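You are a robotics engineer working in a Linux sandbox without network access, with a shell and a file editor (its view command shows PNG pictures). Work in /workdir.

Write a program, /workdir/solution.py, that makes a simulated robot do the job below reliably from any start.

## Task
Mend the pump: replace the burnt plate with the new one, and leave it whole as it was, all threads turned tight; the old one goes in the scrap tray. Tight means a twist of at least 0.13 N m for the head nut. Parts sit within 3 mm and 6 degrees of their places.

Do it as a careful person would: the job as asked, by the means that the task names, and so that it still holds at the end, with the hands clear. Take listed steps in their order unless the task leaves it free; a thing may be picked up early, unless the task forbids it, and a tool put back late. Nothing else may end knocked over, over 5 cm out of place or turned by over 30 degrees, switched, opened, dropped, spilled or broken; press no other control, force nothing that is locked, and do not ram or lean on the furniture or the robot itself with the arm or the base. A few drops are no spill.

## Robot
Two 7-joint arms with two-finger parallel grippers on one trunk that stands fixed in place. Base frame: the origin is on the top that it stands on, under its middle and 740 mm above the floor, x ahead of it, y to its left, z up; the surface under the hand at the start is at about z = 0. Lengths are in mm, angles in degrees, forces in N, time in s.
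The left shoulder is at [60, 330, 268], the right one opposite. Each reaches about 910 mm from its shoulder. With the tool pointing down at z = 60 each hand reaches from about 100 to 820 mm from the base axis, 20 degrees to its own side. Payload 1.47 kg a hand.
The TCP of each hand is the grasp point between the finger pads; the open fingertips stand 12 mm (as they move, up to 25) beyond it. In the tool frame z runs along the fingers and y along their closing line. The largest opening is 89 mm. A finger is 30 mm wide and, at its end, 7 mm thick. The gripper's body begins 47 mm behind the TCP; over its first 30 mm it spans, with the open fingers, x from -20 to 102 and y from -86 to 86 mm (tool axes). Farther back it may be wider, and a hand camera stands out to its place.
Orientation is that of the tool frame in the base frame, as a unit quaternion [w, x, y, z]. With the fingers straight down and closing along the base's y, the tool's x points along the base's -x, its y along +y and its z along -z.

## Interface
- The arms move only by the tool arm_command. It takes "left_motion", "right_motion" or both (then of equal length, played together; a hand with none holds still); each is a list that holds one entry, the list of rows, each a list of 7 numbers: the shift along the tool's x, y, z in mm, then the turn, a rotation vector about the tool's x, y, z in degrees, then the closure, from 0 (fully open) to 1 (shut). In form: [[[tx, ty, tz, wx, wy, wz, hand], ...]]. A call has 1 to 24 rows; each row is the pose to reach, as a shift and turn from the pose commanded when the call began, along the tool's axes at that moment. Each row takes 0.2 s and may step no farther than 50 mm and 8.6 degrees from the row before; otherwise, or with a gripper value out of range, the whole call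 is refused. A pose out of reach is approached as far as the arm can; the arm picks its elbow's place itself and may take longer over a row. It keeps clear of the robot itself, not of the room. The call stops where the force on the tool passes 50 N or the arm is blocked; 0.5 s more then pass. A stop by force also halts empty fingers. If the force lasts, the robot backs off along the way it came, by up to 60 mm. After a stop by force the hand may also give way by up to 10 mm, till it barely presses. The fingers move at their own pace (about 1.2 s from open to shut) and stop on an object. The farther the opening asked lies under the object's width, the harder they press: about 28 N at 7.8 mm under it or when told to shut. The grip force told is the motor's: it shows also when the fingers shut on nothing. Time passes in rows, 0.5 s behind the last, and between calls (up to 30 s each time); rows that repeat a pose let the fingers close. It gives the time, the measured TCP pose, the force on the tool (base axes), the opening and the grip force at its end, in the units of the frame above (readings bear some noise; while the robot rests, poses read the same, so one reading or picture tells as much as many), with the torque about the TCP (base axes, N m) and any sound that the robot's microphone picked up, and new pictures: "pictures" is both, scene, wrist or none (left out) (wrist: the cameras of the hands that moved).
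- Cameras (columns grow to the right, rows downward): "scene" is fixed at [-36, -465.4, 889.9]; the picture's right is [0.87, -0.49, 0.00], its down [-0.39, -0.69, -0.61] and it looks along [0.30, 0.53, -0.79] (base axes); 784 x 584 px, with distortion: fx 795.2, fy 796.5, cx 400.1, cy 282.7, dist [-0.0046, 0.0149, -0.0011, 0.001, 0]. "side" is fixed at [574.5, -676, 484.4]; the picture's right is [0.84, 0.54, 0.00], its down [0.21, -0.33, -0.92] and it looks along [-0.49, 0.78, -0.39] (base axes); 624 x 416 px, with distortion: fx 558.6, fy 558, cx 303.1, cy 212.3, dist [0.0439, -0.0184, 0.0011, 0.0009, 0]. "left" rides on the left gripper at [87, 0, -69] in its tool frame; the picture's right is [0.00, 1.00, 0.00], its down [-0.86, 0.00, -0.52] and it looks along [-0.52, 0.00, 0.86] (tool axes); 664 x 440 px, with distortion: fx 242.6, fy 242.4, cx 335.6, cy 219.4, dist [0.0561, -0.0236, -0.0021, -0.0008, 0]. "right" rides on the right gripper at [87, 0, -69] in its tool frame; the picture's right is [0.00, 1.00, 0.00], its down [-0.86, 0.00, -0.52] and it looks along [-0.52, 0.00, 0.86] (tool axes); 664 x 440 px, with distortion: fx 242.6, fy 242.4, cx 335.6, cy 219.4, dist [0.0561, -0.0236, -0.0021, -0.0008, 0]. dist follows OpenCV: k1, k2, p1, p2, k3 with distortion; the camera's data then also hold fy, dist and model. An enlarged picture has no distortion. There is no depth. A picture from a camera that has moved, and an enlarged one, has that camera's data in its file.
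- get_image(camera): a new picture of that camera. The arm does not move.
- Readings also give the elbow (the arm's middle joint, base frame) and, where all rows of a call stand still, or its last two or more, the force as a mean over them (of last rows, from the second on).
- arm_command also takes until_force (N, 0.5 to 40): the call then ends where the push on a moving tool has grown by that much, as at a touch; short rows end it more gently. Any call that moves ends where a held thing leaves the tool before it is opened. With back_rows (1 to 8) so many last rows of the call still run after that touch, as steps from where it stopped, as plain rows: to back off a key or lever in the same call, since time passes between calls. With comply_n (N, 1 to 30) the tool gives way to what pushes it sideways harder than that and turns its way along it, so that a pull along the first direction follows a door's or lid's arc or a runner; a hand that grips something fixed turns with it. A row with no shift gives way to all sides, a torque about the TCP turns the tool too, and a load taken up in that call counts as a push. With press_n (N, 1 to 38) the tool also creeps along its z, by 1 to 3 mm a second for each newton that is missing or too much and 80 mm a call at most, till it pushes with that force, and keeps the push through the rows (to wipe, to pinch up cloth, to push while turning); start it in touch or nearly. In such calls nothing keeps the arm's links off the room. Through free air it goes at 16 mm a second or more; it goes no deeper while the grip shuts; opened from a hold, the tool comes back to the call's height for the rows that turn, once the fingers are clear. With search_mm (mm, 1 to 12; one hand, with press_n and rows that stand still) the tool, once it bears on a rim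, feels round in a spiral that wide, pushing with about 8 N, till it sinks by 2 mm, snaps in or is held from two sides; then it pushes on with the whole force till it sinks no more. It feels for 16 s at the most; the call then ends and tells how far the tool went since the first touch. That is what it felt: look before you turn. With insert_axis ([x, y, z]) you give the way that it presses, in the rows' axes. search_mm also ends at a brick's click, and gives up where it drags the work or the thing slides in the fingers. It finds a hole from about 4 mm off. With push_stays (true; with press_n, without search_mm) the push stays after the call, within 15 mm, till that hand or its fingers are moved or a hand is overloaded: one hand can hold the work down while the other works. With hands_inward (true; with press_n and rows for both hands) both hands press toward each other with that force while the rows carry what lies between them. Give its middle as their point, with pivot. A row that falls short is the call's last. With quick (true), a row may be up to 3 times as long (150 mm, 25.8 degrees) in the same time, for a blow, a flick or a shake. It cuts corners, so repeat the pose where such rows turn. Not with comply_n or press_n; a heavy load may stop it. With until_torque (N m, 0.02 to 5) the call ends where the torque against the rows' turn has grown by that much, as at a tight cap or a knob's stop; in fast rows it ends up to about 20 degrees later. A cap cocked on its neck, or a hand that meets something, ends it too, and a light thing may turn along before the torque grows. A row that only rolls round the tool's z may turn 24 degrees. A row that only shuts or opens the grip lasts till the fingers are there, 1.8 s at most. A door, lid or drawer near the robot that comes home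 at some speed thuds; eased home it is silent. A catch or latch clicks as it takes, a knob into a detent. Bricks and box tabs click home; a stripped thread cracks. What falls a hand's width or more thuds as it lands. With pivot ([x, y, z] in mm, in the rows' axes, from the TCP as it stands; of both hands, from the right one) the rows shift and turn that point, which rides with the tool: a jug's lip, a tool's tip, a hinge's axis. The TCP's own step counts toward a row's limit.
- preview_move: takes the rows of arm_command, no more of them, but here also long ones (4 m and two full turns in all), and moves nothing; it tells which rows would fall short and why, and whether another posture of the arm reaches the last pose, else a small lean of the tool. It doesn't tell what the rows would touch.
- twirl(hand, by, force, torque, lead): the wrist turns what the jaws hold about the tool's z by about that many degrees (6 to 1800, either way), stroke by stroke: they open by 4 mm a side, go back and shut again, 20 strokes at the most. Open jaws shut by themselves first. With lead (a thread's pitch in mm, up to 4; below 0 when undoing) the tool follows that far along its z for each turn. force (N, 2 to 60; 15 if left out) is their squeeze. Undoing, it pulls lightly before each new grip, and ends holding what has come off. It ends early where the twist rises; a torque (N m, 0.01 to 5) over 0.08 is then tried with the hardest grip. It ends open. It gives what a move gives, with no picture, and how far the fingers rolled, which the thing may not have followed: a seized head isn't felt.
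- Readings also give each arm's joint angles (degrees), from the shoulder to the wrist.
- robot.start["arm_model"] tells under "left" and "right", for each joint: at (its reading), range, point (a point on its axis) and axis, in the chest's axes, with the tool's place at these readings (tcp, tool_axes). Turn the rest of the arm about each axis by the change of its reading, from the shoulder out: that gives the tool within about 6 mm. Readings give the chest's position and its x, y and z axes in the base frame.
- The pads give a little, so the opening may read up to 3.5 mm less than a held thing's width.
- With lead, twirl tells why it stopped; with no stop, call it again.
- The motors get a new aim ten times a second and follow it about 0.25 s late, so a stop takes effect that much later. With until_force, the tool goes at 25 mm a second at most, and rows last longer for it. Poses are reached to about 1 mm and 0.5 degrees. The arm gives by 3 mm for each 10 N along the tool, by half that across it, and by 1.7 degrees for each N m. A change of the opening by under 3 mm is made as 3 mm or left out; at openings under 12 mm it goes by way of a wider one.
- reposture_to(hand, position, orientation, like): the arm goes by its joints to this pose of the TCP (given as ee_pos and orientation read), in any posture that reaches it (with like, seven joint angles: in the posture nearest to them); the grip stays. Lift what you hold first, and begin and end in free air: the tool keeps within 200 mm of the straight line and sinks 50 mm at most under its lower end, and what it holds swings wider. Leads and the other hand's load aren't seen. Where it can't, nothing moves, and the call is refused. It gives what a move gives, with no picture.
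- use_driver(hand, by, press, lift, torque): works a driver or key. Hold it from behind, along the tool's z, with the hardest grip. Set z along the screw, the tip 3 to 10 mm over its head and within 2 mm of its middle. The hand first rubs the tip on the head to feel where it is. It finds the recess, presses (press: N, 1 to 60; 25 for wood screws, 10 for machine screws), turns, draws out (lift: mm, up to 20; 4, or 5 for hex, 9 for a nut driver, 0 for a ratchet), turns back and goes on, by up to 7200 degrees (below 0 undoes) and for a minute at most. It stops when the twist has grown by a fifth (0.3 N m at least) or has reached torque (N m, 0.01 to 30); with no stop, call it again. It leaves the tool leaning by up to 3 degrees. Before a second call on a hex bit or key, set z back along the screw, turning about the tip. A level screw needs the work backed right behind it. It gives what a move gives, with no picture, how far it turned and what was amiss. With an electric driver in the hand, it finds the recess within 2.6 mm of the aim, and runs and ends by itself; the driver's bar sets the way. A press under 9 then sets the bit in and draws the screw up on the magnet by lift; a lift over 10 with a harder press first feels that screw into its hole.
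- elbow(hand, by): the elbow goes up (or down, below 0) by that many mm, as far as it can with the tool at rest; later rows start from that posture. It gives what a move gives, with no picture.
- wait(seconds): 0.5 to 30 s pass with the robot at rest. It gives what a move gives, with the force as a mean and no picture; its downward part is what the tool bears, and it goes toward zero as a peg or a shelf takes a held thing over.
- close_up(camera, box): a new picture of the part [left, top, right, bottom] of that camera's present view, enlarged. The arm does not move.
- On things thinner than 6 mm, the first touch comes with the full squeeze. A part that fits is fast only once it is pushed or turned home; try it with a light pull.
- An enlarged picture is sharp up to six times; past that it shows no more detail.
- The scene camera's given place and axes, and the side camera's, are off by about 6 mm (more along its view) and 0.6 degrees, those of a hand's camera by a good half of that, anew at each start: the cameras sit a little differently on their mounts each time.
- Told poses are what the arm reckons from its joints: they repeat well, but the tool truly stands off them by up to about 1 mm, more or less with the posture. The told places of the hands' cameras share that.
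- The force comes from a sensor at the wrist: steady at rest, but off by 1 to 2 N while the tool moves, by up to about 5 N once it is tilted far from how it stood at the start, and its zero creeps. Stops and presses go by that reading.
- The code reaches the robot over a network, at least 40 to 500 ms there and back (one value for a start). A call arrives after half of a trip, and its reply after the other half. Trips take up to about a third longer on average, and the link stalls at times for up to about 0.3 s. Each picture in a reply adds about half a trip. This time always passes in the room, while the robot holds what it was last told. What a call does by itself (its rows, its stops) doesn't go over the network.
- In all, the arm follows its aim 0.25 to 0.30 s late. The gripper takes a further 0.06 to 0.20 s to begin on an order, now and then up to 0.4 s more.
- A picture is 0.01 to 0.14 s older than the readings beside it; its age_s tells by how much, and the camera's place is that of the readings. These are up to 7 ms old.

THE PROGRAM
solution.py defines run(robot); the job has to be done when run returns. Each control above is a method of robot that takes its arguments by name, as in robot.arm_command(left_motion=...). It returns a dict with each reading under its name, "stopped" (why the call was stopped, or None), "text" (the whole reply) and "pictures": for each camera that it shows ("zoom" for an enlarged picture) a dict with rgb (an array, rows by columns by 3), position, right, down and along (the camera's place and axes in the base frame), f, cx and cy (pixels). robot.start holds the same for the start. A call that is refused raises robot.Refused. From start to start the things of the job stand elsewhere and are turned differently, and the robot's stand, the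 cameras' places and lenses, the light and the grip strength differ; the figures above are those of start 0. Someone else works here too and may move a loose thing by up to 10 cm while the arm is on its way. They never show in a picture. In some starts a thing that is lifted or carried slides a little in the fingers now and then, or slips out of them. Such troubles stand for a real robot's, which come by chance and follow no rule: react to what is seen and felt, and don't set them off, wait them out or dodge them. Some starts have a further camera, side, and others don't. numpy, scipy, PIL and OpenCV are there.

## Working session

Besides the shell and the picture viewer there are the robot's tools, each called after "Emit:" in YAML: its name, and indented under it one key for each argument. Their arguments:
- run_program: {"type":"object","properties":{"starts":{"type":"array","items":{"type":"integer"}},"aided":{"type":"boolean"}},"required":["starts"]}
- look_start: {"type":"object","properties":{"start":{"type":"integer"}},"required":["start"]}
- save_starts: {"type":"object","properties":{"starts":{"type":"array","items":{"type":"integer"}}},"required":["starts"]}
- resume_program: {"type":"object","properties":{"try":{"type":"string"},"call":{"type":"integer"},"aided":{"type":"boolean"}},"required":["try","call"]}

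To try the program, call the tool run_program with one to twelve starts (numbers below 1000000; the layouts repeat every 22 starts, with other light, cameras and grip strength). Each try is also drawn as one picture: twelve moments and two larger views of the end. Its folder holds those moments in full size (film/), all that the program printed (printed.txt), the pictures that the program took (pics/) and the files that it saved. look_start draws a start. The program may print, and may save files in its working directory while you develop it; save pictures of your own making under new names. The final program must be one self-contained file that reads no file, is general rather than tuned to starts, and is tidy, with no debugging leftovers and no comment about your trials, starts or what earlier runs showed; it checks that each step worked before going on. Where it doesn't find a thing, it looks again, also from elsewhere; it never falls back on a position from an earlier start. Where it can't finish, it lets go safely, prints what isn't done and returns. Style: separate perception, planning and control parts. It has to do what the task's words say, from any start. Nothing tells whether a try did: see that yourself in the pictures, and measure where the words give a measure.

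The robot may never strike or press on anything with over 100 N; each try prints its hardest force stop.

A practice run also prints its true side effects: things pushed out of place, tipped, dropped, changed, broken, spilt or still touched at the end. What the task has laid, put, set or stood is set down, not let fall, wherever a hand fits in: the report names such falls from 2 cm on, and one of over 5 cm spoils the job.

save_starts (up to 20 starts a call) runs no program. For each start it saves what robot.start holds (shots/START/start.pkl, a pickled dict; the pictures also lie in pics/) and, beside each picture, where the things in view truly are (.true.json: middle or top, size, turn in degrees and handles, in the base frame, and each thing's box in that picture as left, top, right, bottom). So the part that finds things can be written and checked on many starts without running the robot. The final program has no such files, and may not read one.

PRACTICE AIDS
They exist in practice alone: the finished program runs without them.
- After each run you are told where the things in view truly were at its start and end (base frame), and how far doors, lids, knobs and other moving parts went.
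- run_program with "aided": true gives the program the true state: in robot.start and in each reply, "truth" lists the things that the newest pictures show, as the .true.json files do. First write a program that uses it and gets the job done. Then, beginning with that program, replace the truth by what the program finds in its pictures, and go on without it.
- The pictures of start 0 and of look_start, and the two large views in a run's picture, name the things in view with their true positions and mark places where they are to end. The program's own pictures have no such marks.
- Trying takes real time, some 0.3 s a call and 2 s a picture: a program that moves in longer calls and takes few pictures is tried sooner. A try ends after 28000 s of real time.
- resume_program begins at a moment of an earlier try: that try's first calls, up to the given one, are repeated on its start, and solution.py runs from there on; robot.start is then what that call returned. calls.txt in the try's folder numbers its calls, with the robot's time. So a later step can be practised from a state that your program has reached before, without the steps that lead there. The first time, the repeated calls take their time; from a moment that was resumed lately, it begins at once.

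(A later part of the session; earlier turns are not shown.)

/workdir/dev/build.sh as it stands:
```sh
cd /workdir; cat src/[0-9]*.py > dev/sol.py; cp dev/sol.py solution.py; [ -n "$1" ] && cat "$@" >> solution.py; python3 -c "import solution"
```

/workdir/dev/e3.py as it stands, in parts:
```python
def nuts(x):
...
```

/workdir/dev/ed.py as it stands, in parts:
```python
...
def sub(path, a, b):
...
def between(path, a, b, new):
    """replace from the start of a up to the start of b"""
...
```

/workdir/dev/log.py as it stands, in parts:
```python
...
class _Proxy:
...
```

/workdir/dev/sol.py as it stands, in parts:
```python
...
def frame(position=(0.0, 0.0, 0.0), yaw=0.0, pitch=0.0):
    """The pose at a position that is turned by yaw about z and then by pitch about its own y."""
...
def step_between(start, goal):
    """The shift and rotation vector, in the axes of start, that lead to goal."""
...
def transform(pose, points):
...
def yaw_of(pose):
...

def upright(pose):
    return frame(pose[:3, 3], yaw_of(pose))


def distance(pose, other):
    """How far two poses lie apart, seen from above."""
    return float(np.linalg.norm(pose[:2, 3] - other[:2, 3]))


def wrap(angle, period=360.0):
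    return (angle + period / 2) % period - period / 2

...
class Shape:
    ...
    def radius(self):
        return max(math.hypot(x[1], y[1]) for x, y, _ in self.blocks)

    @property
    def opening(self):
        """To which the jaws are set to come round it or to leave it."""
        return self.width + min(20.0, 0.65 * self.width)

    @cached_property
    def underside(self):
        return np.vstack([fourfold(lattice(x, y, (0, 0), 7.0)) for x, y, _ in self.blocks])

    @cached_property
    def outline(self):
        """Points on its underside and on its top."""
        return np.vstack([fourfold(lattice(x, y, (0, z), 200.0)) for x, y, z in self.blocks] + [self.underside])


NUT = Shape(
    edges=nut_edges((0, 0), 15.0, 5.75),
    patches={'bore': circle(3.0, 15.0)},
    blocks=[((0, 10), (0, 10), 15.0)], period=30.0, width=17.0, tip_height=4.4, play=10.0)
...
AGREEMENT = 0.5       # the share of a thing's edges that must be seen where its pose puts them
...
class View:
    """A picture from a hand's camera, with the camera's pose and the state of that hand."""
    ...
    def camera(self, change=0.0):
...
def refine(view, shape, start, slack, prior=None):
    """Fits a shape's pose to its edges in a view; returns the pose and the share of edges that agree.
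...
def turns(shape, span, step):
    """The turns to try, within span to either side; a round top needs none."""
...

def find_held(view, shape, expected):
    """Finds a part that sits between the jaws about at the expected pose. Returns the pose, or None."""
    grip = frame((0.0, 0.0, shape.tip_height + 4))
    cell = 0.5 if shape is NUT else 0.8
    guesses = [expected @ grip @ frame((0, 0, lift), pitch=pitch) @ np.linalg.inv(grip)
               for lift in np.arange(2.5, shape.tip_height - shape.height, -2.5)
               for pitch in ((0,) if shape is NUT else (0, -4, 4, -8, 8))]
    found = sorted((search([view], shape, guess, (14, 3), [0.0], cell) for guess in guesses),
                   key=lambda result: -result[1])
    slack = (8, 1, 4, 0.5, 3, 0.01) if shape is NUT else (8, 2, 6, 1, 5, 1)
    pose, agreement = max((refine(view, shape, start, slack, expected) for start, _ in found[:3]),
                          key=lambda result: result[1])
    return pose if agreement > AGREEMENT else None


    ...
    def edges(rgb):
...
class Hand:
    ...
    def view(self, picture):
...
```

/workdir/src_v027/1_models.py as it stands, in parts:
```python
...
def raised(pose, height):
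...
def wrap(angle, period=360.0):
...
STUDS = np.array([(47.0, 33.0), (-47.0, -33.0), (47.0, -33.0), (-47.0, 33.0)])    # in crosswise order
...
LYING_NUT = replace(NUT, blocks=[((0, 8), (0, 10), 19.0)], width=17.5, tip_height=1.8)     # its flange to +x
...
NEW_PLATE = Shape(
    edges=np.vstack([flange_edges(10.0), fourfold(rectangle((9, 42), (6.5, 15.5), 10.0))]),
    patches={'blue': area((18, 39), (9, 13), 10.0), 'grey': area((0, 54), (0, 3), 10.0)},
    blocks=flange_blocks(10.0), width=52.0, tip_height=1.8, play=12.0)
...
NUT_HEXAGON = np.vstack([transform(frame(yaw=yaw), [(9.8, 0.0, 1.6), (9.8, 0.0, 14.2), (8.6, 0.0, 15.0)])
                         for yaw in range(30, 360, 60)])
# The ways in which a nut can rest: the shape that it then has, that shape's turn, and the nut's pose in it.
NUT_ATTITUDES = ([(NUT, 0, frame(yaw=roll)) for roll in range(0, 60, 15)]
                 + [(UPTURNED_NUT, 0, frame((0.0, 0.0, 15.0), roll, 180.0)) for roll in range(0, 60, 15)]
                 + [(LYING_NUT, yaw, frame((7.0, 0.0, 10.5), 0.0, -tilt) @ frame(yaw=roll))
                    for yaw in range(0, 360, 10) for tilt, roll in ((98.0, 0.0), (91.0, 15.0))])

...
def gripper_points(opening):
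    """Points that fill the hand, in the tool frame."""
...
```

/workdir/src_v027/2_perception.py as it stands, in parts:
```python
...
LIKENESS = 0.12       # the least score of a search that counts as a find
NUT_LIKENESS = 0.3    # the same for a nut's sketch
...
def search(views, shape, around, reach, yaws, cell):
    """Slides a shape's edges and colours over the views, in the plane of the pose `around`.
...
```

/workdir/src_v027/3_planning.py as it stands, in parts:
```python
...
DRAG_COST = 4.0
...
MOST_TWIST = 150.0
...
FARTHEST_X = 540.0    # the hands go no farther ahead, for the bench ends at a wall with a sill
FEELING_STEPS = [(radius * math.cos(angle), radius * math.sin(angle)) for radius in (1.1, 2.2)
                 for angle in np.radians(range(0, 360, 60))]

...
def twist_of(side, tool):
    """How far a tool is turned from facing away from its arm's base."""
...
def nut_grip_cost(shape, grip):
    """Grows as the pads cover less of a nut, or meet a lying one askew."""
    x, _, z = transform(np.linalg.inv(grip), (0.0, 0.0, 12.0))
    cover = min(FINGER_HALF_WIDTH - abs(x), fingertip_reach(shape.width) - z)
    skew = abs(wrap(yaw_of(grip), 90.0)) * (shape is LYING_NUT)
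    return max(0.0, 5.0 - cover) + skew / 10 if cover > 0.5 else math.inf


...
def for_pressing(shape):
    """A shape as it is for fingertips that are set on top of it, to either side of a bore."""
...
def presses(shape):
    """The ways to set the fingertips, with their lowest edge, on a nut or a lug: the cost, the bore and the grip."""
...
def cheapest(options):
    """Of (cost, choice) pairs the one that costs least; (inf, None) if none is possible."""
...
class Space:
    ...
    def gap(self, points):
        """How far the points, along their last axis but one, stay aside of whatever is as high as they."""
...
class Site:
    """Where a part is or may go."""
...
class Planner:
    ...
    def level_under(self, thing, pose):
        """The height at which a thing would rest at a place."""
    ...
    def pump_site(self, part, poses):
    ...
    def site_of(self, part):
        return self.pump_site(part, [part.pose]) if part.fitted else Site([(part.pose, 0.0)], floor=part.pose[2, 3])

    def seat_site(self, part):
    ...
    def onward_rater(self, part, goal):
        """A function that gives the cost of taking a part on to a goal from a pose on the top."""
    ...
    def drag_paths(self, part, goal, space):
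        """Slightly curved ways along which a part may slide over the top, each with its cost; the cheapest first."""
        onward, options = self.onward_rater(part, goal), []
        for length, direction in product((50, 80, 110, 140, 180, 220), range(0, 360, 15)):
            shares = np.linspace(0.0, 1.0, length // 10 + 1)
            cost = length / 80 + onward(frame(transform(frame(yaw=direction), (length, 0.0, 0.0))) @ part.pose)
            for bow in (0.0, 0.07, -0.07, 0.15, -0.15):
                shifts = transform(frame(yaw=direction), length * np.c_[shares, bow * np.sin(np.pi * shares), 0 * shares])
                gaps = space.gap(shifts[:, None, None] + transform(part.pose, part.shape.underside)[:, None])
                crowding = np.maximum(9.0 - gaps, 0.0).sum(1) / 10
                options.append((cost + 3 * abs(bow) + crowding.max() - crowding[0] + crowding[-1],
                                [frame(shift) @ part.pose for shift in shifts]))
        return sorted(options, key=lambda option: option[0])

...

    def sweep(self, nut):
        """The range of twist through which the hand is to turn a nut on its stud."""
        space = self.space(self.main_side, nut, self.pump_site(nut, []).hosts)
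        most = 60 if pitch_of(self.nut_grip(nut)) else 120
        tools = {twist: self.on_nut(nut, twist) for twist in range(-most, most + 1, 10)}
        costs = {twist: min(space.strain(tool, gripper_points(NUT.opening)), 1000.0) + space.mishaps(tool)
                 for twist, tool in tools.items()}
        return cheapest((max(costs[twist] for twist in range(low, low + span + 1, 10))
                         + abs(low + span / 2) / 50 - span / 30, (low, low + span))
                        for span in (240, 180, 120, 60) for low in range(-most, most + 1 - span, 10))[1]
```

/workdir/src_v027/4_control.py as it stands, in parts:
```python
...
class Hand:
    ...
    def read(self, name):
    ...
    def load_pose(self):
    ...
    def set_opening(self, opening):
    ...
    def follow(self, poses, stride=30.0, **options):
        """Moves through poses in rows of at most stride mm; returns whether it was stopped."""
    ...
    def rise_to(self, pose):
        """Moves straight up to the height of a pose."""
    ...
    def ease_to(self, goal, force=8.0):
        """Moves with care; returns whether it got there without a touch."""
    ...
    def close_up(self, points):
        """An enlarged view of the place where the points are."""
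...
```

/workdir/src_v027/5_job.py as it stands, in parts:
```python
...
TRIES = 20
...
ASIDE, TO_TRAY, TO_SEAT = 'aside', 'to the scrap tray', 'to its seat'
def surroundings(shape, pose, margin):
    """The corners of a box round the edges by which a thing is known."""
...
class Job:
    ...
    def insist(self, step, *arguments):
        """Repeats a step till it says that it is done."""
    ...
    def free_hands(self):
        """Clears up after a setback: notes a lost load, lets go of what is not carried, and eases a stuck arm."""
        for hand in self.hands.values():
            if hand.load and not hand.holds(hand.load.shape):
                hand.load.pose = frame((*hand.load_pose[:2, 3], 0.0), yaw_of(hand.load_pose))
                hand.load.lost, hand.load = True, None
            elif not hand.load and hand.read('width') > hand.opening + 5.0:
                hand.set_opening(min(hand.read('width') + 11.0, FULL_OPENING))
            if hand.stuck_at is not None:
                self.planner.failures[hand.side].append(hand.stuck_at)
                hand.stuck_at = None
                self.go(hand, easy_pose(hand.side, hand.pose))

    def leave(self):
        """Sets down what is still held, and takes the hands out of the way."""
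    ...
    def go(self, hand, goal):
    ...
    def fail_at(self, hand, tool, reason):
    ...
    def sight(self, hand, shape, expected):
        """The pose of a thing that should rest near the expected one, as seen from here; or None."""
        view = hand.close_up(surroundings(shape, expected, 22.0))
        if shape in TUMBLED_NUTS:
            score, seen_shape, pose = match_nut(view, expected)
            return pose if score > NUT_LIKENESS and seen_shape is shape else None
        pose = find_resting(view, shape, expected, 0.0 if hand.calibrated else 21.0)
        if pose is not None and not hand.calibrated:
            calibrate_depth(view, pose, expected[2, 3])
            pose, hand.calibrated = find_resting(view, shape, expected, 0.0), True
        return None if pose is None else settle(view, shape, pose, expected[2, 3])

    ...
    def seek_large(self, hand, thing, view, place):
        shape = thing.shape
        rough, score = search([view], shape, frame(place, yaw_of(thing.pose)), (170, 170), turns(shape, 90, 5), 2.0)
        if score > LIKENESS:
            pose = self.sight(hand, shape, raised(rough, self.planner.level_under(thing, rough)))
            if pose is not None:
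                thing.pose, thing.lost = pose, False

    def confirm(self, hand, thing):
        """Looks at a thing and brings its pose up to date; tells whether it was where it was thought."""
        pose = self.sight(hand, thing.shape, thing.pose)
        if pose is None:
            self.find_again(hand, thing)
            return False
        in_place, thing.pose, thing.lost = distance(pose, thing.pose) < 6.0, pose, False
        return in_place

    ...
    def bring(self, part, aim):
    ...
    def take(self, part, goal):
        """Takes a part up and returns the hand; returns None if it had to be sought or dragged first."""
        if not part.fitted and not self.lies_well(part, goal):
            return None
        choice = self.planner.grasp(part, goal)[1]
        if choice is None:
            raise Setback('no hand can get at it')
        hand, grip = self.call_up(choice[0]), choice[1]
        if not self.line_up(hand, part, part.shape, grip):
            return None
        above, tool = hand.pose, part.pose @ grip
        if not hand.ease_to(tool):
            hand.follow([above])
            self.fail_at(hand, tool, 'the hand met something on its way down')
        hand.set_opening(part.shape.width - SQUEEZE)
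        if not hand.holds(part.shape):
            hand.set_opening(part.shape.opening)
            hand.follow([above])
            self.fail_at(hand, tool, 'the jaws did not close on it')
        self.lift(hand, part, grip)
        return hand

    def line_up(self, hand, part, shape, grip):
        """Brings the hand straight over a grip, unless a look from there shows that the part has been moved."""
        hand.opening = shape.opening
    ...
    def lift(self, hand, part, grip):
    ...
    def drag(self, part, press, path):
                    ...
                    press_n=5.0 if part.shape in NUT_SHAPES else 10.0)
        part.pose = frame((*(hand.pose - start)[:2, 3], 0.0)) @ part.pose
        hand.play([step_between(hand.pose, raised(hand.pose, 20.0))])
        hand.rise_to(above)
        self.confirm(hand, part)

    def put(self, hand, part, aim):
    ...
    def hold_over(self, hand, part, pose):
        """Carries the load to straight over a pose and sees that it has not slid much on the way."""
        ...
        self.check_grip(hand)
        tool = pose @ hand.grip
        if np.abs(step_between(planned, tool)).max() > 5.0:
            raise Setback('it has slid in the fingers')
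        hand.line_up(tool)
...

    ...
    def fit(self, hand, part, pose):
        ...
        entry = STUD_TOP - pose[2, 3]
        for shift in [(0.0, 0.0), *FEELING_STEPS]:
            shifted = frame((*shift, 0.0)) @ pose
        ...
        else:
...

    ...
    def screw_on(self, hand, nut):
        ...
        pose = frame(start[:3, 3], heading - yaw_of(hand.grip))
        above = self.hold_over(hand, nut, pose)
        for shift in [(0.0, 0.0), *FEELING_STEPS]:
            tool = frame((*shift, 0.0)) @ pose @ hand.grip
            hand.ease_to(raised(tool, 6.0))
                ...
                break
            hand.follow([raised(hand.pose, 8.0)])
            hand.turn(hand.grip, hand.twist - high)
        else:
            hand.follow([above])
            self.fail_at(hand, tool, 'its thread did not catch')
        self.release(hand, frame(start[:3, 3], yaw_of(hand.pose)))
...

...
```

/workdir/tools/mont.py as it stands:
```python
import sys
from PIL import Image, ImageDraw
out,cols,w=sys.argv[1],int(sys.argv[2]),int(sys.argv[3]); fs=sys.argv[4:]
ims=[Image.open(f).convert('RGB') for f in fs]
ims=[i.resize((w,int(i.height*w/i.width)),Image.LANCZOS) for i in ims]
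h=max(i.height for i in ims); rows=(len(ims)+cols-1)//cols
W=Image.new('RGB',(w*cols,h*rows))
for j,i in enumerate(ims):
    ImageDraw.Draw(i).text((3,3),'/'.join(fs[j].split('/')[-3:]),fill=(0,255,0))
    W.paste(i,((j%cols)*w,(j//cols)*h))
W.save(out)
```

```bash
cd /workdir; python3 - <<'E'
import re,glob
for f in sorted(glob.glob('runs/027_*/log.txt')):
    L=open(f).read().split('\n'); out=[]
    for i,l in enumerate(L):
        if l.startswith('>> screw_on'):
            n=0;w=None;zs=[]
            for m in L[i+1:]:
                if m.startswith('!!') : n=-n; break
                a=re.search(r' w ([\d.]+)',m)
                if a and float(a.group(1))>25: break
                if a and w is None: w=a.group(1)
                if "until_torque" in m: n+=1
            out.append(f'{w}:{n}')
    print(f[5:16],out)
E
python3 dev/v.py 027_start51 713 730 150 | cut -d' ' -f1,5-
```

```text
027_start44 ['19.2:1', '19.2:1', '19.2:1', '16.8:1']
027_start45 ['16.9:1', '16.9:1', '16.9:1', '16.9:1']
027_start48 ['19.2:1', '17.3:1', '16.7:1', '19.6:1']
027_start50 ['19.2:1', '16.7:1', '16.7:1', '16.7:1']
027_start51 ['16.8:1', '7.2:0', '16.8:1', '16.8:1', '19.6:-13', '17.2:1']
027_start54 ['16.8:2', '16.8:1', '16.8:1', '17.2:1']
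027_start57 []
027_start60 ['16.8:1', '16.8:1', '16.8:1', '19.2:1']
027_start62 ['16.7:1', '16.7:1', '16.7:1', '16.7:1']
027_start63 ['16.8:1', '16.8:1', '16.8:1', '16.8:1']
027_start64 ['16.7:1', '18.7:2', '16.7:1', '18.7:1']
027_start65 ['19.6:1', '16.8:1', '16.8:1', '17.2:1']
713 15 [1.9 -0.5 0.5 0.7 -0.6 120 0.9] {ut: 0.1} p [166.3,-516.2,163.8] hd -60.3 F [0.5,-0.7,2.6] Tz 0.01 w 19.6 ez 480 
714 2 [0.1 -0.1 -1.5 0 0 0 0.9] p [166.4,-516.3,164.8] hd -60.3 F [-0.3,-0.2,-0.1] Tz 0.01 w 19.6 ez 481 
715 5 [-0.2 0.1 -6. 0 0.2 0 0.9] {uf: 4.0} p [166.6,-516.5,170.7] hd -60.3 F [-0.4,-0.4,0.0] Tz 0.03 w 19.6 ez 480 
716 1 [0 0.1 -8. 0 0 0 0.9] p [166.3,-516.0,178.4] hd -60.3 F [-0.4,-0.2,0.0] Tz 0.01 w 19.6 ez 478 
717 16 [1.4 1.4 0 -0.7 0.6 -120 0.9] p [165.5,-518.3,179.1] hd 59.7 F [-0.3,-0.3,0.0] Tz 0.01 w 19.6 ez 471 
718 1 [1.1 1. 9.8 0.3 0.1 0.1 0.9] {uf: 8.0} p [166.6,-517.5,169.5] hd 59.7 F [-0.3,-0.3,0.5] Tz 0.01 w 19.6 ez 473 
719 7 [-0.1 0.4 10.2 0.3 0.1 0.1 0.9] {uf: 4.0} p [167.1,-518.3,164.1] hd 59.6 F [-0.4,-0.3,0.7] Tz 0.01 w 19.6 ez 477 ["STOP 6: touch's l
720 15 [1.9 -0.5 0.5 0.7 -0.6 120 0.9] {ut: 0.1} p [167.2,-516.9,164.1] hd -60.3 F [-0.6,-0.7,2.7] Tz 0.02 w 19.6 ez 483 
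721 2 [0 0.1 -1.5 0 0 0 0.9] p [167.4,-515.8,165.2] hd -60.1 F [-0.4,-0.2,0.1] Tz 0.01 w 19.6 ez 483 
722 5 [0.8 0.8 -5.9 -0.1 0.1 0.2 0.9] {uf: 4.0} p [167.6,-517.5,171.0] hd -60.5 F [-0.6,-0.1,0.1] Tz 0.02 w 19.6 ez 484 
723 1 [-0.1 0.1 -8. 0 0 0 0.9] p [167.1,-516.6,179.1] hd -60.5 F [-0.4,-0.2,0.0] Tz 0.0 w 19.6 ez 481 
724 16 [1.4 1.4 0 -0.7 0.6 -120.4 0.9] p [166.8,-519.0,178.7] hd 59.8 F [-0.4,-0.1,0.3] Tz 0.01 w 19.6 ez 472 
725 1 [1.6 -1.4 9.3 0 0.3 0.2 0.9] {uf: 8.0} p [166.6,-517.2,170.0] hd 59.7 F [-0.2,-0.2,0.2] Tz 0.03 w 19.6 ez 473 
726 8 [0.1 -0.3 10.6 -0.1 -0.1 0.1 0.9] {uf: 4.0} p [166.5,-517.6,163.9] hd 59.7 F [-0.3,-0.4,0.7] Tz 0.03 w 19.6 ez 475 ["STOP 8: touch's
727 15 [1.9 -0.5 0.5 0.7 -0.6 120 0.9] {ut: 0.1} p [166.6,-515.0,163.5] hd -60.3 F [-0.1,-0.3,0.7] Tz 0.01 w 19.6 ez 483 
728 2 [0 0 -1.5 0 0 0 0.9] p [166.6,-515.1,164.5] hd -60.3 F [-0.5,-0.1,0.3] Tz 0.02 w 19.6 ez 483 
729 5 [-0.1 0 -6. 0 0 0 0.9] {uf: 4.0} p [166.6,-514.9,170.5] hd -60.4 F [-0.1,-0.2,0.0] Tz 0.01 w 19.6 ez 481 
730 1 [-0.1 0.1 -8. 0 0 0 0.9] p [166.5,-514.7,179.0] hd -60.3 F [-0.5,-0.1,0.2] Tz 0.01 w 19.6 ez 479 
```

```bash
cd /workdir; ls runs/027_start51/*held.png; python3 tools/mont.py view/m.png 4 400 runs/027_start51/v803_held.png runs/027_start51/v807_held.png runs/027_start51/v808_held.png runs/027_start51/v812_held.png
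```

```text
runs/027_start51/v381_held.png
runs/027_start51/v803_held.png
runs/027_start51/v807_held.png
runs/027_start51/v808_held.png
runs/027_start51/v812_held.png
```

View /workdir/view/m.png

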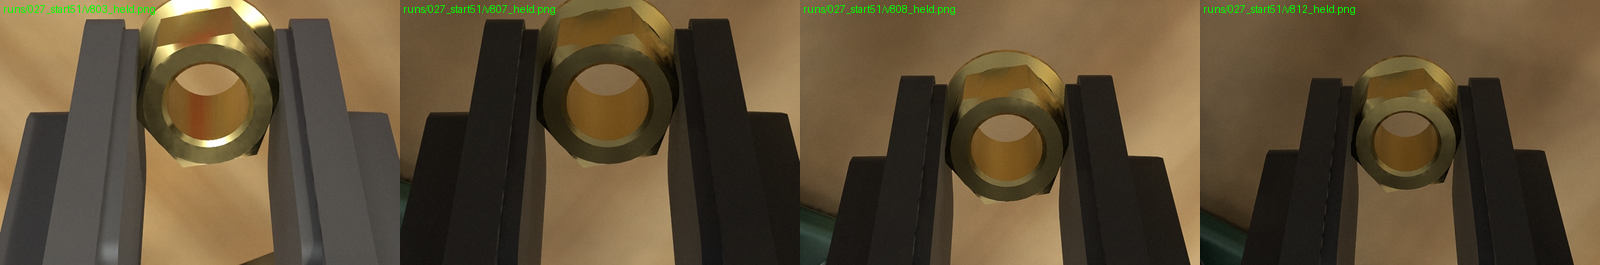

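```bash
cd /workdir; for s in 50 60 63 64 44 48; do echo == $s; python3 dev/v.py 027_start$s s | cut -c1-150; done
```

```text
== 50
358 !! SETBACK in set_down it did not come to rest at the right height
== 60
397 [2.4 1. 100.2 -0.3 0.1 -0.1 0.5] {uf: 8.0} p [131.3,139.7,63.0] hd 82.5 F [-0.2,0.3,0.5] Tz 0.0 w 42.7 ez 530 ['STOP 9: the held thing left the to
398 !! SETBACK in put_in_tray it did not come to rest at the right height
398 >> find_again burnt plate
463  -76.1 -0.3 0 -116.4 0.5] p [330.2,-358.3,164.7] hd -2.7 F [-0.2,0.0,0.4] Tz 0.0 w 42.7 ez 528 ['heard: thud','STOP 10: the held thing left the to
463 !! SETBACK in fit the arm was stopped on its way
463 >> find_again new plate
481 !! SETBACK in fit it has slid in the fingers
== 63
424 >> find_again new plate
== 64
461 >> find_again shroud
== 44
172  5 [0 0.3 -47.2 0 0 0 0.9] {uf: 18.0} p [232.1,-118.1,219.2] hd 171.1 F [-0.1,0.0,-0.4] Tz -0.02 w 6.8 ez 510 ['STOP 5: the held thing left the to
173 >> find_again second nut
== 48
186 04 5 [0 0.1 -47.4 0 0 0 0.9] {uf: 18.0} p [233.5,-516.1,213.8] hd 73.3 F [0.3,-0.2,-0.1] Tz 0.01 w 6.8 ez 505 ['STOP 5: the held thing left the to
187 >> find_again second nut
406 !! SETBACK in put_in_tray it has slid in the fingers
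```

```bash
cd /workdir; python3 dev/v.py 027_start50 350 368 190; echo == 63;  python3 dev/v.py 027_start63 416 428 170; echo == 64;  python3 dev/v.py 027_start64 452 466 170
```

```text
351 arm r t727 17 [284.3 59.8 88.5 -0.1 -0.1 0 0.5] p [258.4,214.6,137.5] hd 90.0 F [-0.5,0.9,-4.1] Tz 0.01 w 52.1 ez 508 
 # 353 held HEAD exp [258.5 215.13 107.87 90.02 0.27] diff [-0.31 0.09 -0.14 -0.27 0.13 -0.03] [0.72,0.69,0.44] 
355 arm r t732 1 [-0.2 1.5 0 0 0.1 0 0.5] p [260.3,214.6,137.9] hd 90.0 F [-0.1,0.1,-3.3] Tz 0.01 w 52.1 ez 508 
356 arm r t736 11 [-0.6 -0.4 100.7 0 -0.1 0 0.5] {uf: 8.0} p [259.2,212.9,36.5] hd 90.0 F [-0.6,0.6,-4.1] Tz 0.01 w 52.1 ez 478 
357 arm r t738 9 [1.4 0.7 13.3 0 0.1 0 0.5] {uf: 4.0} p [259.8,214.1,35.5] hd 90.0 F [-0.7,0.4,-2.5] Tz 0.01 w 52.1 ez 477 ["STOP 4: touch's line,as far along as the tool got"]
358 arm r t740 4 [0.3 0 -102.4 0 0 0 0.5] p [259.7,214.3,137.7] hd 89.9 F [-0.5,0.7,-4.8] Tz 0.0 w 52.1 ez 508 
!! SETBACK in set_down it did not come to rest at the right height
!! SETBACK in carry it did not come to rest at the right height
 # 359 held HEAD exp [259.66 214.58 107.54 89.9 0.15] diff [0.49 -0.07 -5.78 0.01 -0.13 0.05] [0.7,0.73,0.41] 
>> set_down cylinder head
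361 arm r t744 6 [-30.2 59.7 -5.9 0 0 30 0.5] p [319.3,184.5,143.5] hd 60.1 F [-0.4,0.8,-4.0] Tz 0.01 w 52.1 ez 512 
 # 363 held HEAD exp [319.6 185.13 107.65 60.3 0.06] diff [-0.42 -0.27 0.08 0 0.21 -0.06] [0.81,0.79,0.8] 
365 arm r t748 1 [0 0.2 0 -0.1 0.2 0.2 0.5] p [319.2,184.5,143.6] hd 60.3 F [-0.6,0.7,-4.1] Tz 0.01 w 52.1 ez 512 
366 arm r t753 11 [0.1 0.3 100.7 -0.1 0.2 0.2 0.5] {uf: 8.0} p [320.0,184.1,42.9] hd 59.7 F [-0.6,0.5,-3.9] Tz 0.02 w 52.1 ez 483 
367 arm r t756 10 [-0.2 -0.7 14. 0 -0.1 -0.3 0.5] {uf: 4.0} p [320.2,184.6,35.4] hd 59.7 F [-0.3,1.0,-2.5] Tz 0.0 w 52.1 ez 479 ["STOP 8: touch's line,as far along as the tool got"]
368 arm r t757 1 [0 0 0 0 0 0 0.2] p [320.2,184.6,35.4] hd 59.7 F [-0.7,0.5,0.3] Tz 0.0 w 71.6 ez 479 
== 63
417 arm r t807 1 [5.6 -0.8 0 0.3 -0.2 -1.5 0.2] p [272.3,-396.4,133.3] hd 25.1 F [-0.6,-1.1,0.5] Tz 0.01 w 71.6 ez 504 
418 arm r t812 11 [0.3 0.1 109. 0 0.4 -0.4 0.2] {uf: 8.0} p [272.1,-396.3,23.6] hd 25.5 F [-0.5,-1.4,0.6] Tz 0.01 w 71.6 ez 561 
419 arm r t813 1 [0 0 0 0 0 0 0.5] p [272.2,-396.4,23.8] hd 25.7 F [-0.1,-1.2,1.9] Tz 0.03 w 42.8 ez 561 
420 arm r t814 1 [0 0 0 0 0 0 0.2] p [271.7,-396.2,23.6] hd 25.7 F [-0.4,-0.8,0.8] Tz 0.01 w 72.0 ez 561 
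421 arm r t816 4 [0.6 0 -109.7 -0.3 -0.4 0.6 0.2] p [271.8,-396.7,133.3] hd 25.1 F [-0.4,-1.4,0.4] Tz 0.0 w 72.0 ez 502 
!! SETBACK in carry the jaws did not close on it
<< grasp 5.4 ('right',array([0 ,0 ,24.34,180 ,180.]))
>> drag new plate
<< drag 5.3
>> drag new plate
423 arm r t819 8 [47.4 32.8 -9.1 0.3 0 39.6 0.9] p [329.4,-406.1,142.4] hd -14.6 F [-0.3,-1.2,0.7] Tz 0.01 w 10.0 ez 545 
 # 425 rest NEW_PLATE exp [272.04 -396.69 0 25.45 0.] diff None [0.19] 
>> find_again new plate
426 arm r t823 10 [-21.3 6.7 -187.5 -0.2 0.4 3. 0.] p [307.6,-408.0,329.9] hd -17.5 F [-0.6,-1.7,0.5] Tz -0.01 w 88.8 ez 517 
 # search NEW_PLATE [205.73 -448.18 0 10.45 0.] 0.87
 # 429 rest NEW_PLATE exp [205.73 -448.18 0 10.45 0.] diff [-0.18 -0.84 0.8 -0.02 0.08 2.03] [0.96] 
<< grasp 3.8 ('right',array([1.09,0 ,26.97,0 ,168.]))
<< grasp 3.8 ('right',array([1.09,0 ,26.97,0 ,168.]))
== 64
454 arm r t927 1 [-0.5 -0.2 0 -0.2 -0.1 0 0.4] p [267.2,-39.8,138.7] hd 0.1 F [0.5,0.3,-0.4] Tz 0.03 w 53.7 ez 557 
455 arm r t932 11 [-0.8 0.3 108.1 -0.2 -0.1 -0.1 0.4] {uf: 8.0} p [266.4,-39.8,43.9] hd 0.1 F [-0.1,-0.3,1.7] Tz 0.0 w 53.9 ez 560 ["STOP 11: touch's line,as far along as
456 arm r t934 4 [0.6 0.6 -94.8 0.6 0.2 0 0.4] p [266.8,-39.9,138.6] hd 0.2 F [0.2,0.0,-0.3] Tz 0.03 w 53.7 ez 556 
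!! SETBACK in carry the hand met something on its way down
<< grasp 4.8 ('right',array([0 ,0 ,30.63,180 ,180.]))
>> drag shroud
<< drag 8.9
<< grasp 4.8 ('right',array([0 ,0 ,30.63,180 ,180.]))
458 arm r t940 20 [-0.1 -0.2 0.3 -0.2 -0.5 -131.5 0.4] p [266.7,-39.6,138.5] hd 132.0 F [0.2,0.4,-0.1] Tz 0.03 w 53.7 ez 563 
460 arm r t944 8 [0.1 -0.2 0.4 0 0 -48.4 0.4] p [266.9,-39.6,137.5] hd -179.9 F [0.4,0.4,-0.5] Tz 0.03 w 53.7 ez 564 
 # 462 rest SHROUD exp [266.6 -39.63 0 0.2 0.] diff None [0.37] 
>> find_again shroud
463 arm r t950 20 [0 0.3 -192.4 0.2 -0.1 125.4 0.] p [266.6,-39.3,329.7] hd 54.7 F [0.5,0.2,-0.5] Tz 0.02 w 88.9 ez 546 
 # search SHROUD [248.68 -63.7 0 0.2 0.] 0.83
 # 466 rest SHROUD exp [248.68 -63.7 0 0.2 0.] diff [0.62 -0.14 -0.35 0.21 -0.16 0.99] [0.89] 
<< grasp 5.8 ('right',array([0 ,0 ,30.63,180 ,180.]))
>> drag shroud
<< drag 8.3
<< grasp 5.8 ('right',array([0 ,0 ,30.63,180 ,180.]))
```

```bash
cd /workdir; ls runs/027_start57/*.pkl | wc -l; ls runs/027_start57/*.pkl | head -12 | tr '\n' ' '; sed -n 60,100p dev/log.py | cut -c1-220; cat dev/ed.py; head -20 dev/t21.py
```

```text
141
runs/027_start57/v1007_rest.pkl runs/027_start57/v1011_rest.pkl runs/027_start57/v1017_rest.pkl runs/027_start57/v1022_rest.pkl runs/027_start57/v1028_rest.pkl runs/027_start57/v1032_rest.pkl runs/027_start57/v1036_rest.pkl runs/027_start57/v1050_rest.pkl runs/027_start57/v1054_rest.pkl runs/027_start57/v1060_rest.pkl runs/027_start57/v1065_rest.pkl runs/027_start57/v1071_rest.pkl     return r
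_search0 = search
def search(views, shape, around, reach, *a):
    r = _search0(views, shape, around, reach, *a)
    if reach[0] > 100: L('  # search', _name(shape), _pz(r[0]), round(r[1], 2))
    return r
def _wrapm(cls, name, show=lambda r: ''):
    f = getattr(cls, name)
    def g(self, *a, **k):
        L('>>', name, *[getattr(x, 'name', x) for x in a if isinstance(x, (Thing, str))])
        try: r = f(self, *a, **k)
        except Setback as e: L('!! SETBACK in', name, e); raise
        if show(r): L('<<', name, show(r))
        return r
    setattr(cls, name, g)
for _m in ('carry', 'drag', 'find_again', 'unscrew', 'screw_on', 'fit', 'set_down', 'put_in_tray', 'tip_over', 'seek_on_studs', 'tighten', 'inspect', 'measure_pump', 'leave'): _wrapm(Job, _m)
_wrapm(Planner, 'grasp', lambda r: f'{r[0]:.1f} {r[1] and (r[1][0], _pz(r[1][1]))}'); _wrapm(Planner, 'drag', lambda r: f'{r[0]:.1f}')
_run0 = run
def run(robot):
    global _LOG
    _LOG = open('log.txt', 'w'); t0 = time.time()
    try: _run0(_Proxy(robot))
    except Exception: L(traceback.format_exc()); print(traceback.format_exc()[-600:])
    L('real', time.time() - t0)
C='/workdir/src/4_control.py'; J='/workdir/src/5_job.py'; P='/workdir/src/3_planning.py'; M='/workdir/src/1_models.py'; V='/workdir/src/2_perception.py'
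def sub(path, a, b):
    s=open(path).read(); assert s.count(a)==1, (path,s.count(a),a); open(path,'w').write(s.replace(a,b))
def between(path, a, b, new):
    """replace from the start of a up to the start of b"""
    s=open(path).read(); assert s.count(a)==1,(s.count(a),a); i=s.index(a); j=s.index(b,i+1) if b else len(s)
    open(path,'w').write(s[:i]+new+s[j:])
from t20 import *
import json, re, os
def feats(v, s, shape, pose):
    red, yel, _ = tints(v)
    m = v.silhouette(transform(pose, np.vstack([circle(8.0, z) for z in (2, 14)]))) > 0
    golden = (red > -0.05) & (yel > 0.25) & (red < 0.9 * yel)
    return round(s, 2), NM[shape][:4], round(float(golden[m].mean()), 2)
if 'true' in sys.argv if (sys := __import__('sys')) else 0:
    out = []
    for f in sorted(glob.glob('../runs/024_start*/n*.pkl'))[::2]:
        v, (x, tag, yaw) = load(f)
        out.append(feats(v, *match_nut(v, frame(np.r_[x['centre'][:2], 0], 33))))
    print(out)
else:
  tiles = []
  for D in sorted(glob.glob('../runs/024_start*/')):
    m = re.search(r'rest PUMP exp \[([^\]]*)\] diff \[([^\]]*)\]', open(D + 'log.txt').read())
    e, d = (np.array(g.split(), float) for g in m.groups()); pump = frame(e[:3], e[3]) @ frame((d[0], d[1], 0), d[5])
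    P = Planner(); P.clutter[:] = 0; P.main_side = 'right'
    P.things = [Thing('p', PUMP, pump), Thing('h', HEAD, raised(pump, 90)), Thing('s', SHROUD, raised(pump, 122))]
```

```bash
cd /workdir/dev; cat > e_.py <<'E'
from ed import *
sub(M,'''def upright(pose):
    return frame(pose[:3, 3], yaw_of(pose))
''','''def upright(pose):
    return frame(pose[:3, 3], yaw_of(pose))


def laid_flat(pose):
    return frame((*pose[:2, 3], 0.0), yaw_of(pose))


def leans(pose):
    return pose[2, 2] < math.cos(math.radians(3.0))
''')
sub(M,'''    @cached_property
    def outline(self):''','''    def lowest(self, pose):
        """The height of its lowest point at a pose."""
        return float(transform(pose, self.underside)[:, 2].min())

    @cached_property
    def outline(self):''')
sub(V,'''def find_held(view, shape, expected):''','''def find_leaning(view, shape, rough):
    """Finds a flat part that has an edge on the top and leans on something. Returns the pose, or None."""
    def grounded(pose):
        sight = transform(pose, (0.0, 0.0, shape.edges[:, 2].mean())) - view.camera()[:3, 3]
        return frame(-sight * shape.lowest(pose) / sight[2]) @ pose

    tilts = [frame(yaw=way, pitch=angle) @ frame(yaw=-way) for angle, way in product((10, 22), range(0, 360, 45))]
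    found = sorted((search([view], shape, grounded(upright(rough) @ tilt), (18, 18), turns(shape, 9, 3), 1.0)
                    for tilt in [np.eye(4), *tilts]), key=lambda result: -result[1])
    slack = (5, 5, 3, 5, 5, 3)
    pose, agreement = max((refine(view, shape, grounded(refine(view, shape, grounded(start), slack)[0]), slack)
                           for start, _ in found[:4]), key=lambda result: result[1])
    return grounded(pose) if agreement > AGREEMENT and leans(pose) else None


def find_held(view, shape, expected):''')
sub(V,'''for pitch in ((0,) if shape is NUT else (0, -4, 4, -8, 8))]''','''for pitch in ((0, -8, 8, -16, 16) if shape is NUT else (0, -4, 4, -8, 8))]''')
E
python3 e_.py; cd ..; sh dev/build.sh; cd dev; cat > t24.py <<'E'
import sol, pickle, glob, time, sys, re
from sol import *
np.set_printoptions(precision=1, suppress=True, linewidth=200)
def load(f):
    d, name, exp, a = pickle.load(open(f, 'rb')); v = View.__new__(View); v.__dict__.update(d); v.rgb = np.float32(v.rgb); return v, getattr(sol, name), exp, name
Q = []; r0 = sol.refine
def r(*a):
    x = r0(*a); Q.append(round(x[1], 2)); return x
sol.refine = r
tilt = lambda p: np.degrees(np.arccos(min(1, p[2, 2])))
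if __name__ == '__main__':
  for f in sorted(glob.glob(sys.argv[1]), key=lambda f: int(re.search(r'/v(\d+)', f).group(1)))[:int(sys.argv[2])]:
    v, shape, exp, name = load(f); Q.clear(); t = time.time()
    if name in ('NUT', 'PUMP', 'TRAY') and 'rest' in f: continue
    if 'held' in f:
        p = find_held(v, shape, exp); print(f[12:], name, None if p is None else step_between(exp, p), Q, round(time.time() - t, 1)); continue
    p = find_leaning(v, shape, exp)
    print(f[12:], name, None if p is None else (transform(p, (0, 0, 5)), round(yaw_of(p), 1), round(tilt(p), 1), p[:2, 2] * 57), Q[1::2], round(time.time() - t, 1))
E
python3 t24.py '../runs/027_start57/v*rest.pkl' 16; python3 t24.py '../runs/027_start51/v8*held.pkl' 9
```

```text
start57/v428_rest.pkl NEW_PLATE (array([ 411.3, -302.8,   20.5]), 126.8, np.float64(14.4), array([-7.5, 12.1])) [0.91, 0.9, 0.91, 0.49] 1.3
start57/v432_rest.pkl NEW_PLATE (array([ 411.3, -302.4,   20.7]), 126.7, np.float64(14.4), array([-7.1, 12.3])) [0.94, 0.91, 0.82, 0.95] 1.2
start57/v438_rest.pkl NEW_PLATE (array([ 411.2, -302.4,   20.7]), 126.7, np.float64(14.7), array([-7.7, 12.3])) [0.96, 0.96, 0.97, 0.96] 1.1
start57/v444_rest.pkl NEW_PLATE (array([ 411.5, -302.8,   20.2]), 126.9, np.float64(14.1), array([-7.3, 11.8])) [1.0, 0.98, 0.99, 0.57] 1.1
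start57/v448_rest.pkl NEW_PLATE (array([ 411.1, -302.2,   20.6]), 126.8, np.float64(14.4), array([-7.2, 12.2])) [0.82, 0.83, 0.62, 0.83] 1.2
start57/v452_rest.pkl NEW_PLATE (array([ 411.2, -302.7,   20.6]), 126.8, np.float64(14.6), array([-7.6, 12.2])) [0.84, 0.85, 0.87, 0.85] 1.3
start57/v458_rest.pkl NEW_PLATE (array([ 410.9, -302.5,   20.4]), 126.6, np.float64(14.5), array([-7.5, 12.1])) [0.84, 0.84, 0.83, 0.56] 1.2
start57/v463_rest.pkl NEW_PLATE (array([ 411.4, -302.5,   20.5]), 126.7, np.float64(14.3), array([-7.1, 12.1])) [1.0, 1.0, 0.99, 0.41] 1.2
start57/v469_rest.pkl NEW_PLATE (array([ 410.7, -299.9,   16. ]), 128.2, np.float64(9.6), array([-7.2,  6.3])) [0.54, 0.52, 0.51, 0.45] 1.2
start57/v473_rest.pkl NEW_PLATE (array([ 411. , -302.6,   20.8]), 126.7, np.float64(14.6), array([-7.3, 12.4])) [0.94, 0.94, 0.95, 0.93] 1.0
start57/v477_rest.pkl NEW_PLATE (array([ 411. , -302.4,   20.6]), 126.8, np.float64(14.5), array([-7.3, 12.2])) [0.82, 0.81, 0.59, 0.8] 1.2
start57/v491_rest.pkl NEW_PLATE (array([ 411.1, -302.5,   20.6]), 126.8, np.float64(14.5), array([-7.3, 12.2])) [0.82, 0.81, 0.6, 0.81] 1.2
start57/v495_rest.pkl NEW_PLATE (array([ 411.2, -302.9,   20.4]), 126.8, np.float64(14.6), array([-7.9, 12. ])) [0.84, 0.82, 0.82, 0.83] 1.3
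start57/v501_rest.pkl NEW_PLATE (array([ 411.1, -302.4,   20.6]), 126.6, np.float64(14.6), array([-7.5, 12.3])) [0.82, 0.82, 0.53, 0.82] 1.2
start57/v506_rest.pkl NEW_PLATE (array([ 411.3, -302.7,   20.5]), 126.7, np.float64(14.2), array([-7. , 12.1])) [1.0, 1.0, 1.0, 0.4] 1.2
start51/v803_held.pkl NUT [ 6.6 -4.3  1.8  0.6  7.8 -0. ] [0.52, 0.51, 0.56] 0.3
start51/v807_held.pkl NUT [ 5.8 -4.5  3.6  0.8 13.5 -0. ] [0.66, 0.52, 0.62] 0.3
start51/v808_held.pkl NUT [ 1.3 -1.7  6.3  0.6  8.8 -0. ] [0.73, 0.74, 0.74] 0.2
start51/v812_held.pkl NUT [-2.2  0.3 -1.   0.5  4.9 -0. ] [0.84, 0.84, 0.83] 0.3
```

```bash
cd /workdir/dev; cat > e_.py <<'E'
from ed import *
sub(V,"agreement > AGREEMENT and leans(pose)","agreement > AGREEMENT + 0.1 and leans(pose)")
sub(M,"for yaw in range(30, 360, 60)])","for yaw in range(0, 360, 60)])")
sub(M,"([(NUT, 0, frame(yaw=roll)) for roll in range(0, 60, 15)]","([(NUT, yaw, frame()) for yaw in range(-30, 30, 15)]")
sub(M,"((98.0, 0.0), (91.0, 15.0))","((98.0, 30.0), (91.0, 45.0))")
sub(P,'''    """Grows as the pads cover less of a nut, or meet a lying one askew."""''','''    """Grows as the pads cover less of a nut, or meet it askew or across its corners."""''')
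sub(P,'''    skew = abs(wrap(yaw_of(grip), 90.0)) * (shape is LYING_NUT)
    return max(0.0, 5.0 - cover) + skew / 10 if''','''    skew = abs(wrap(yaw_of(grip), 90.0 if shape is LYING_NUT else 60.0))
    return max(0.0, 5.0 - cover) + skew / 10 if''')
sub(P,'''        return self.pump_site(part, [part.pose]) if part.fitted else Site([(part.pose, 0.0)], floor=part.pose[2, 3])
''','''        if part.fitted:
            return self.pump_site(part, [part.pose])
        return Site([(part.pose, 0.0)], floor=part.shape.lowest(part.pose))
''')
between(P,'''        onward, options = self.onward_rater(part, goal), []
        for length''','''    def sweep(self''','''        onward, start, options = self.onward_rater(part, goal), laid_flat(part.pose), []
        for length, direction in product((50, 80, 110, 140, 180, 220), range(0, 360, 15)):
            shares, turn = np.linspace(0.0, 1.0, length // 10 + 1), frame(yaw=direction)
            cost = length / 80 + onward(frame(transform(turn, (length, 0.0, 0.0))) @ start)
            for bow in (0.0, 0.07, -0.07, 0.15, -0.15):
                shifts = transform(turn, length * np.c_[shares, bow * np.sin(np.pi * shares), 0 * shares])
                gaps = space.gap(shifts[:, None, None] + transform(start, part.shape.underside)[:, None])
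                crowding = np.maximum(9.0 - gaps, 0.0).sum(1) / 10
                options.append((cost + 3 * abs(bow) + crowding.max() - crowding[0] + crowding[-1],
                                [frame(shift) @ start for shift in shifts]))
        return sorted(options, key=lambda option: option[0])

    def drag(self, part, goal):
        """The cost of dragging a part out of a tight place on the top, and the press on it and the part's path."""
        best = cheapest([])
        if part.shape.lowest(part.pose) > 1.0:
            return best
        space, shape = self.space(self.main_side, part), for_pressing(part.shape)
        options = sorted(((cost + space.cost(shape, part.pose, press) + transform(part.pose, (*bore, 0.0))[2] / 4,
                           bore, press) for cost, bore, press in presses(part.shape)),
                         key=lambda option: option[0])[:30]
        for (path_cost, path), (press_cost, bore, press) in product(self.drag_paths(part, goal, space), options):
            way = np.linalg.solve(path[0], path[-1])[:2, 3]
            pushing = 1.0 - way @ bore / np.linalg.norm(way) / np.linalg.norm(STUDS[0])
            cost = DRAG_COST + path_cost + press_cost + pushing
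            if cost < best[0] and abs(twist_of(self.main_side, path[-1] @ press)) < MOST_TWIST:
                strain = max(space.strain(pose @ press, gripper_points(shape.opening)) for pose in path[1:])
                best = cheapest([best, (cost + strain / 2, (press, path))])
        return best

''')
sub(J,"hand.load.pose = frame((*hand.load_pose[:2, 3], 0.0), yaw_of(hand.load_pose))","hand.load.pose = laid_flat(hand.load_pose)")
sub(J,'''            return pose if score > NUT_LIKENESS and seen_shape is shape else None
''','''            return pose if score > NUT_LIKENESS and seen_shape is shape else None
        if leans(expected):
            return find_leaning(view, shape, expected)
''')
between(J,'''        if score > LIKENESS:
            pose = self.sight''','''    def confirm(''','''        if score > LIKENESS:
            pose = find_leaning(hand.close_up(surroundings(shape, rough, 30.0)), shape, rough)
            if pose is None:
                pose = self.sight(hand, shape, raised(rough, self.planner.level_under(thing, rough)))
            if pose is not None:
                thing.pose, thing.lost = pose, False

''')
sub(J,'''            self.fail_at(hand, tool, 'the jaws did not close on it')
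        self.lift(hand, part, grip)
''','''            self.fail_at(hand, tool, 'the jaws did not close on it')
        if part.shape is NUT:
            turn = frame(yaw=yaw_of(grip))
            part.pose, grip = part.pose @ turn, np.linalg.solve(turn, grip)
        self.lift(hand, part, grip)
''')
sub(J,"part.pose = frame((*(hand.pose - start)[:2, 3], 0.0)) @ part.pose","part.pose = frame((*(hand.pose - start)[:2, 3], 0.0)) @ path[0]")
sub(J,'''        tool = pose @ hand.grip
        if (not hand.ease_to(raised(tool, sag + 7.0))''','''        tool = pose @ hand.grip
        sag = max(sag, -transform(tool, hand.body)[:, 2].min())
        if (not hand.ease_to(raised(tool, sag + 7.0))''')
sub(J,'''        above = self.hold_over(hand, nut, pose)
        for shift in [(0.0, 0.0), *FEELING_STEPS]:
            tool''','''        for shift in FEELING_STEPS:
            above = self.hold_over(hand, nut, pose)
            tool''')
sub(J,'''            hand.follow([raised(hand.pose, 8.0)])
            hand.turn(hand.grip, hand.twist - high)
        else:
            hand.follow([above])
            self''','''            hand.rise_to(above)
        else:
            self''')
sub(J,"for shift in [(0.0, 0.0), *FEELING_STEPS]:","for shift in FEELING_STEPS:")
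sub(P,'''FEELING_STEPS = [(radius * math.cos(angle), radius * math.sin(angle)) for radius in (1.1, 2.2)
                 for angle in np.radians(range(0, 360, 60))]''','''FEELING_STEPS = [(0.0, 0.0)] + [(radius * math.cos(angle), radius * math.sin(angle))
                                for radius, angle in product((1.1, 2.2), np.radians(range(0, 360, 60)))]''')
E
python3 e_.py; cd ..; sh dev/build.sh; cd dev; python3 t21.py true | cut -c1-900; cat t22.py | head -30
```

```text
[(np.float32(0.49), 'lyin', 1.0), (np.float32(0.55), 'lyin', 0.98), (np.float32(0.4), 'lyin', 1.0), (np.float32(0.41), 'lyin', 0.99), (np.float32(0.5), 'lyin', 1.0), (np.float32(0.55), 'uptu', 1.0), (np.float32(0.72), 'uptu', 0.94), (np.float32(0.75), 'uptu', 1.0), (np.float32(0.55), 'up', 0.99), (np.float32(0.59), 'up', 0.96), (np.float32(0.49), 'lyin', 0.99), (np.float32(0.37), 'lyin', 1.0), (np.float32(0.57), 'uptu', 1.0), (np.float32(0.51), 'lyin', 0.99), (np.float32(0.44), 'lyin', 1.0), (np.float32(0.4), 'lyin', 1.0), (np.float32(0.5), 'lyin', 1.0), (np.float32(0.43), 'lyin', 1.0), (np.float32(0.43), 'lyin', 0.99), (np.float32(0.5), 'lyin', 0.99), (np.float32(0.48), 'lyin', 0.99), (np.float32(0.54), 'uptu', 0.99), (np.float32(0.49), 'uptu', 0.99), (np.float32(0.46), 'uptu', 1.0), (np.float32(0.46), 'up', 0.98), (np.float32(0.49), 'up', 0.98)]
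from t9 import *
import sys
rng = np.random.default_rng(1)
for s in map(int, sys.argv[1:]):
    P, parts = world(s); nut = parts['nut0']; nut.fitted = False
    for name, pos in (('side', (20, 62, 0)), ('side2', (-45, -62, 0)), ('end', (93, 10, 0)), ('end2', (-93, -30, 0)), ('near', (10, 80, 0)), ('shroud', (38, 3, 125)), ('foot', (0, 44, 8))):
        out = []
        for shape in (NUT, LYING_NUT):
            nut.shape = shape; nut.pose = P.pump.pose @ frame(pos, rng.uniform(0, 360)); t0 = time.time()
            goal = P.seat_site(nut) if shape is NUT else P.tipping_site(nut)
            c, g = P.grasp(nut, goal); dc, d = P.drag(nut, goal) if c > DRAG_COST else (math.inf, None)
            out.append(f"grasp {c:.0f} {g and (g[0][0], round(pitch_of(g[1])))} drag {dc:.0f} {d and (round(pitch_of(d[0])), (d[1][-1] - nut.pose)[:2, 3].round().tolist())} {time.time() - t0:.0f}s")
        print(s, name.ljust(6), ' || '.join(out), flush=True)
```

```bash
cd /workdir; cat > dev/e25.py <<'E'


def run(robot):
    global _LOG
    _LOG = open('log.txt', 'w')
    r = _Proxy(robot); job = Job(r); P = job.planner; rng = np.random.default_rng(int(abs(robot.start['left_ee_pos'][0]) * 10) + SEED)
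    job.insist(job.survey); job.insist(job.measure_pump); plate = job.new_plate
    def true(name='new plate'):
        t = [x for x in (robot.get_image(camera='scene').get('truth') or []) + (robot.get_image(camera=P.main_side).get('truth') or []) if x['name'] == name]
        return t and ([round(a) for a in t[0]['centre']], round(t[0]['yaw']), t[0]['tilt'])
    job.bring(job.nuts[0], ASIDE)
    for k, (target, off) in enumerate([(job.nuts[0], (15, 45)), (job.tray, (75, 100)), (job.pump, (45, 110)), (job.pump, (0, 60))]):
        try:
            h = None
            while h is None: job.free_hands(); h = job.take(plate, None)
            space = P.space(h.side, plate); best = []
            for _ in range(60):
                a = rng.uniform(0, 2 * np.pi); d = rng.uniform(*off)
                pose = frame(target.pose[:3, 3] * [1, 1, 0] + [d * np.cos(a), d * np.sin(a), 165.0 if target is job.pump else 120.0], rng.uniform(0, 360))
                best.append((space.cost(NEW_PLATE, pose, h.grip), pose))
            c, pose = next((b for b in best if b[0] < 4), cheapest(best))
            if pose is None: print('skip', k); job.bring(plate, ASIDE); continue
            job.go(h, pose @ h.grip); h.set_opening(70.0); h.set_opening(43.0); r.wait(seconds=1.0)
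            before = true(); n0 = _N[0]; L('DROPPED', before); print('dropped', k, before)
            job.bring(plate, ASIDE); print('  ->', true(), _N[0] - n0, 'calls')
        except Setback as e: print('FAILED', k, e, true()); break
        except Exception: print(traceback.format_exc()[-700:]); break
    try: job.leave()
    except Setback as e: print(e)
SEED = 0; TRIES = 5
E
sh dev/build.sh dev/log.py dev/e25.py
```

```text
(no output)
```

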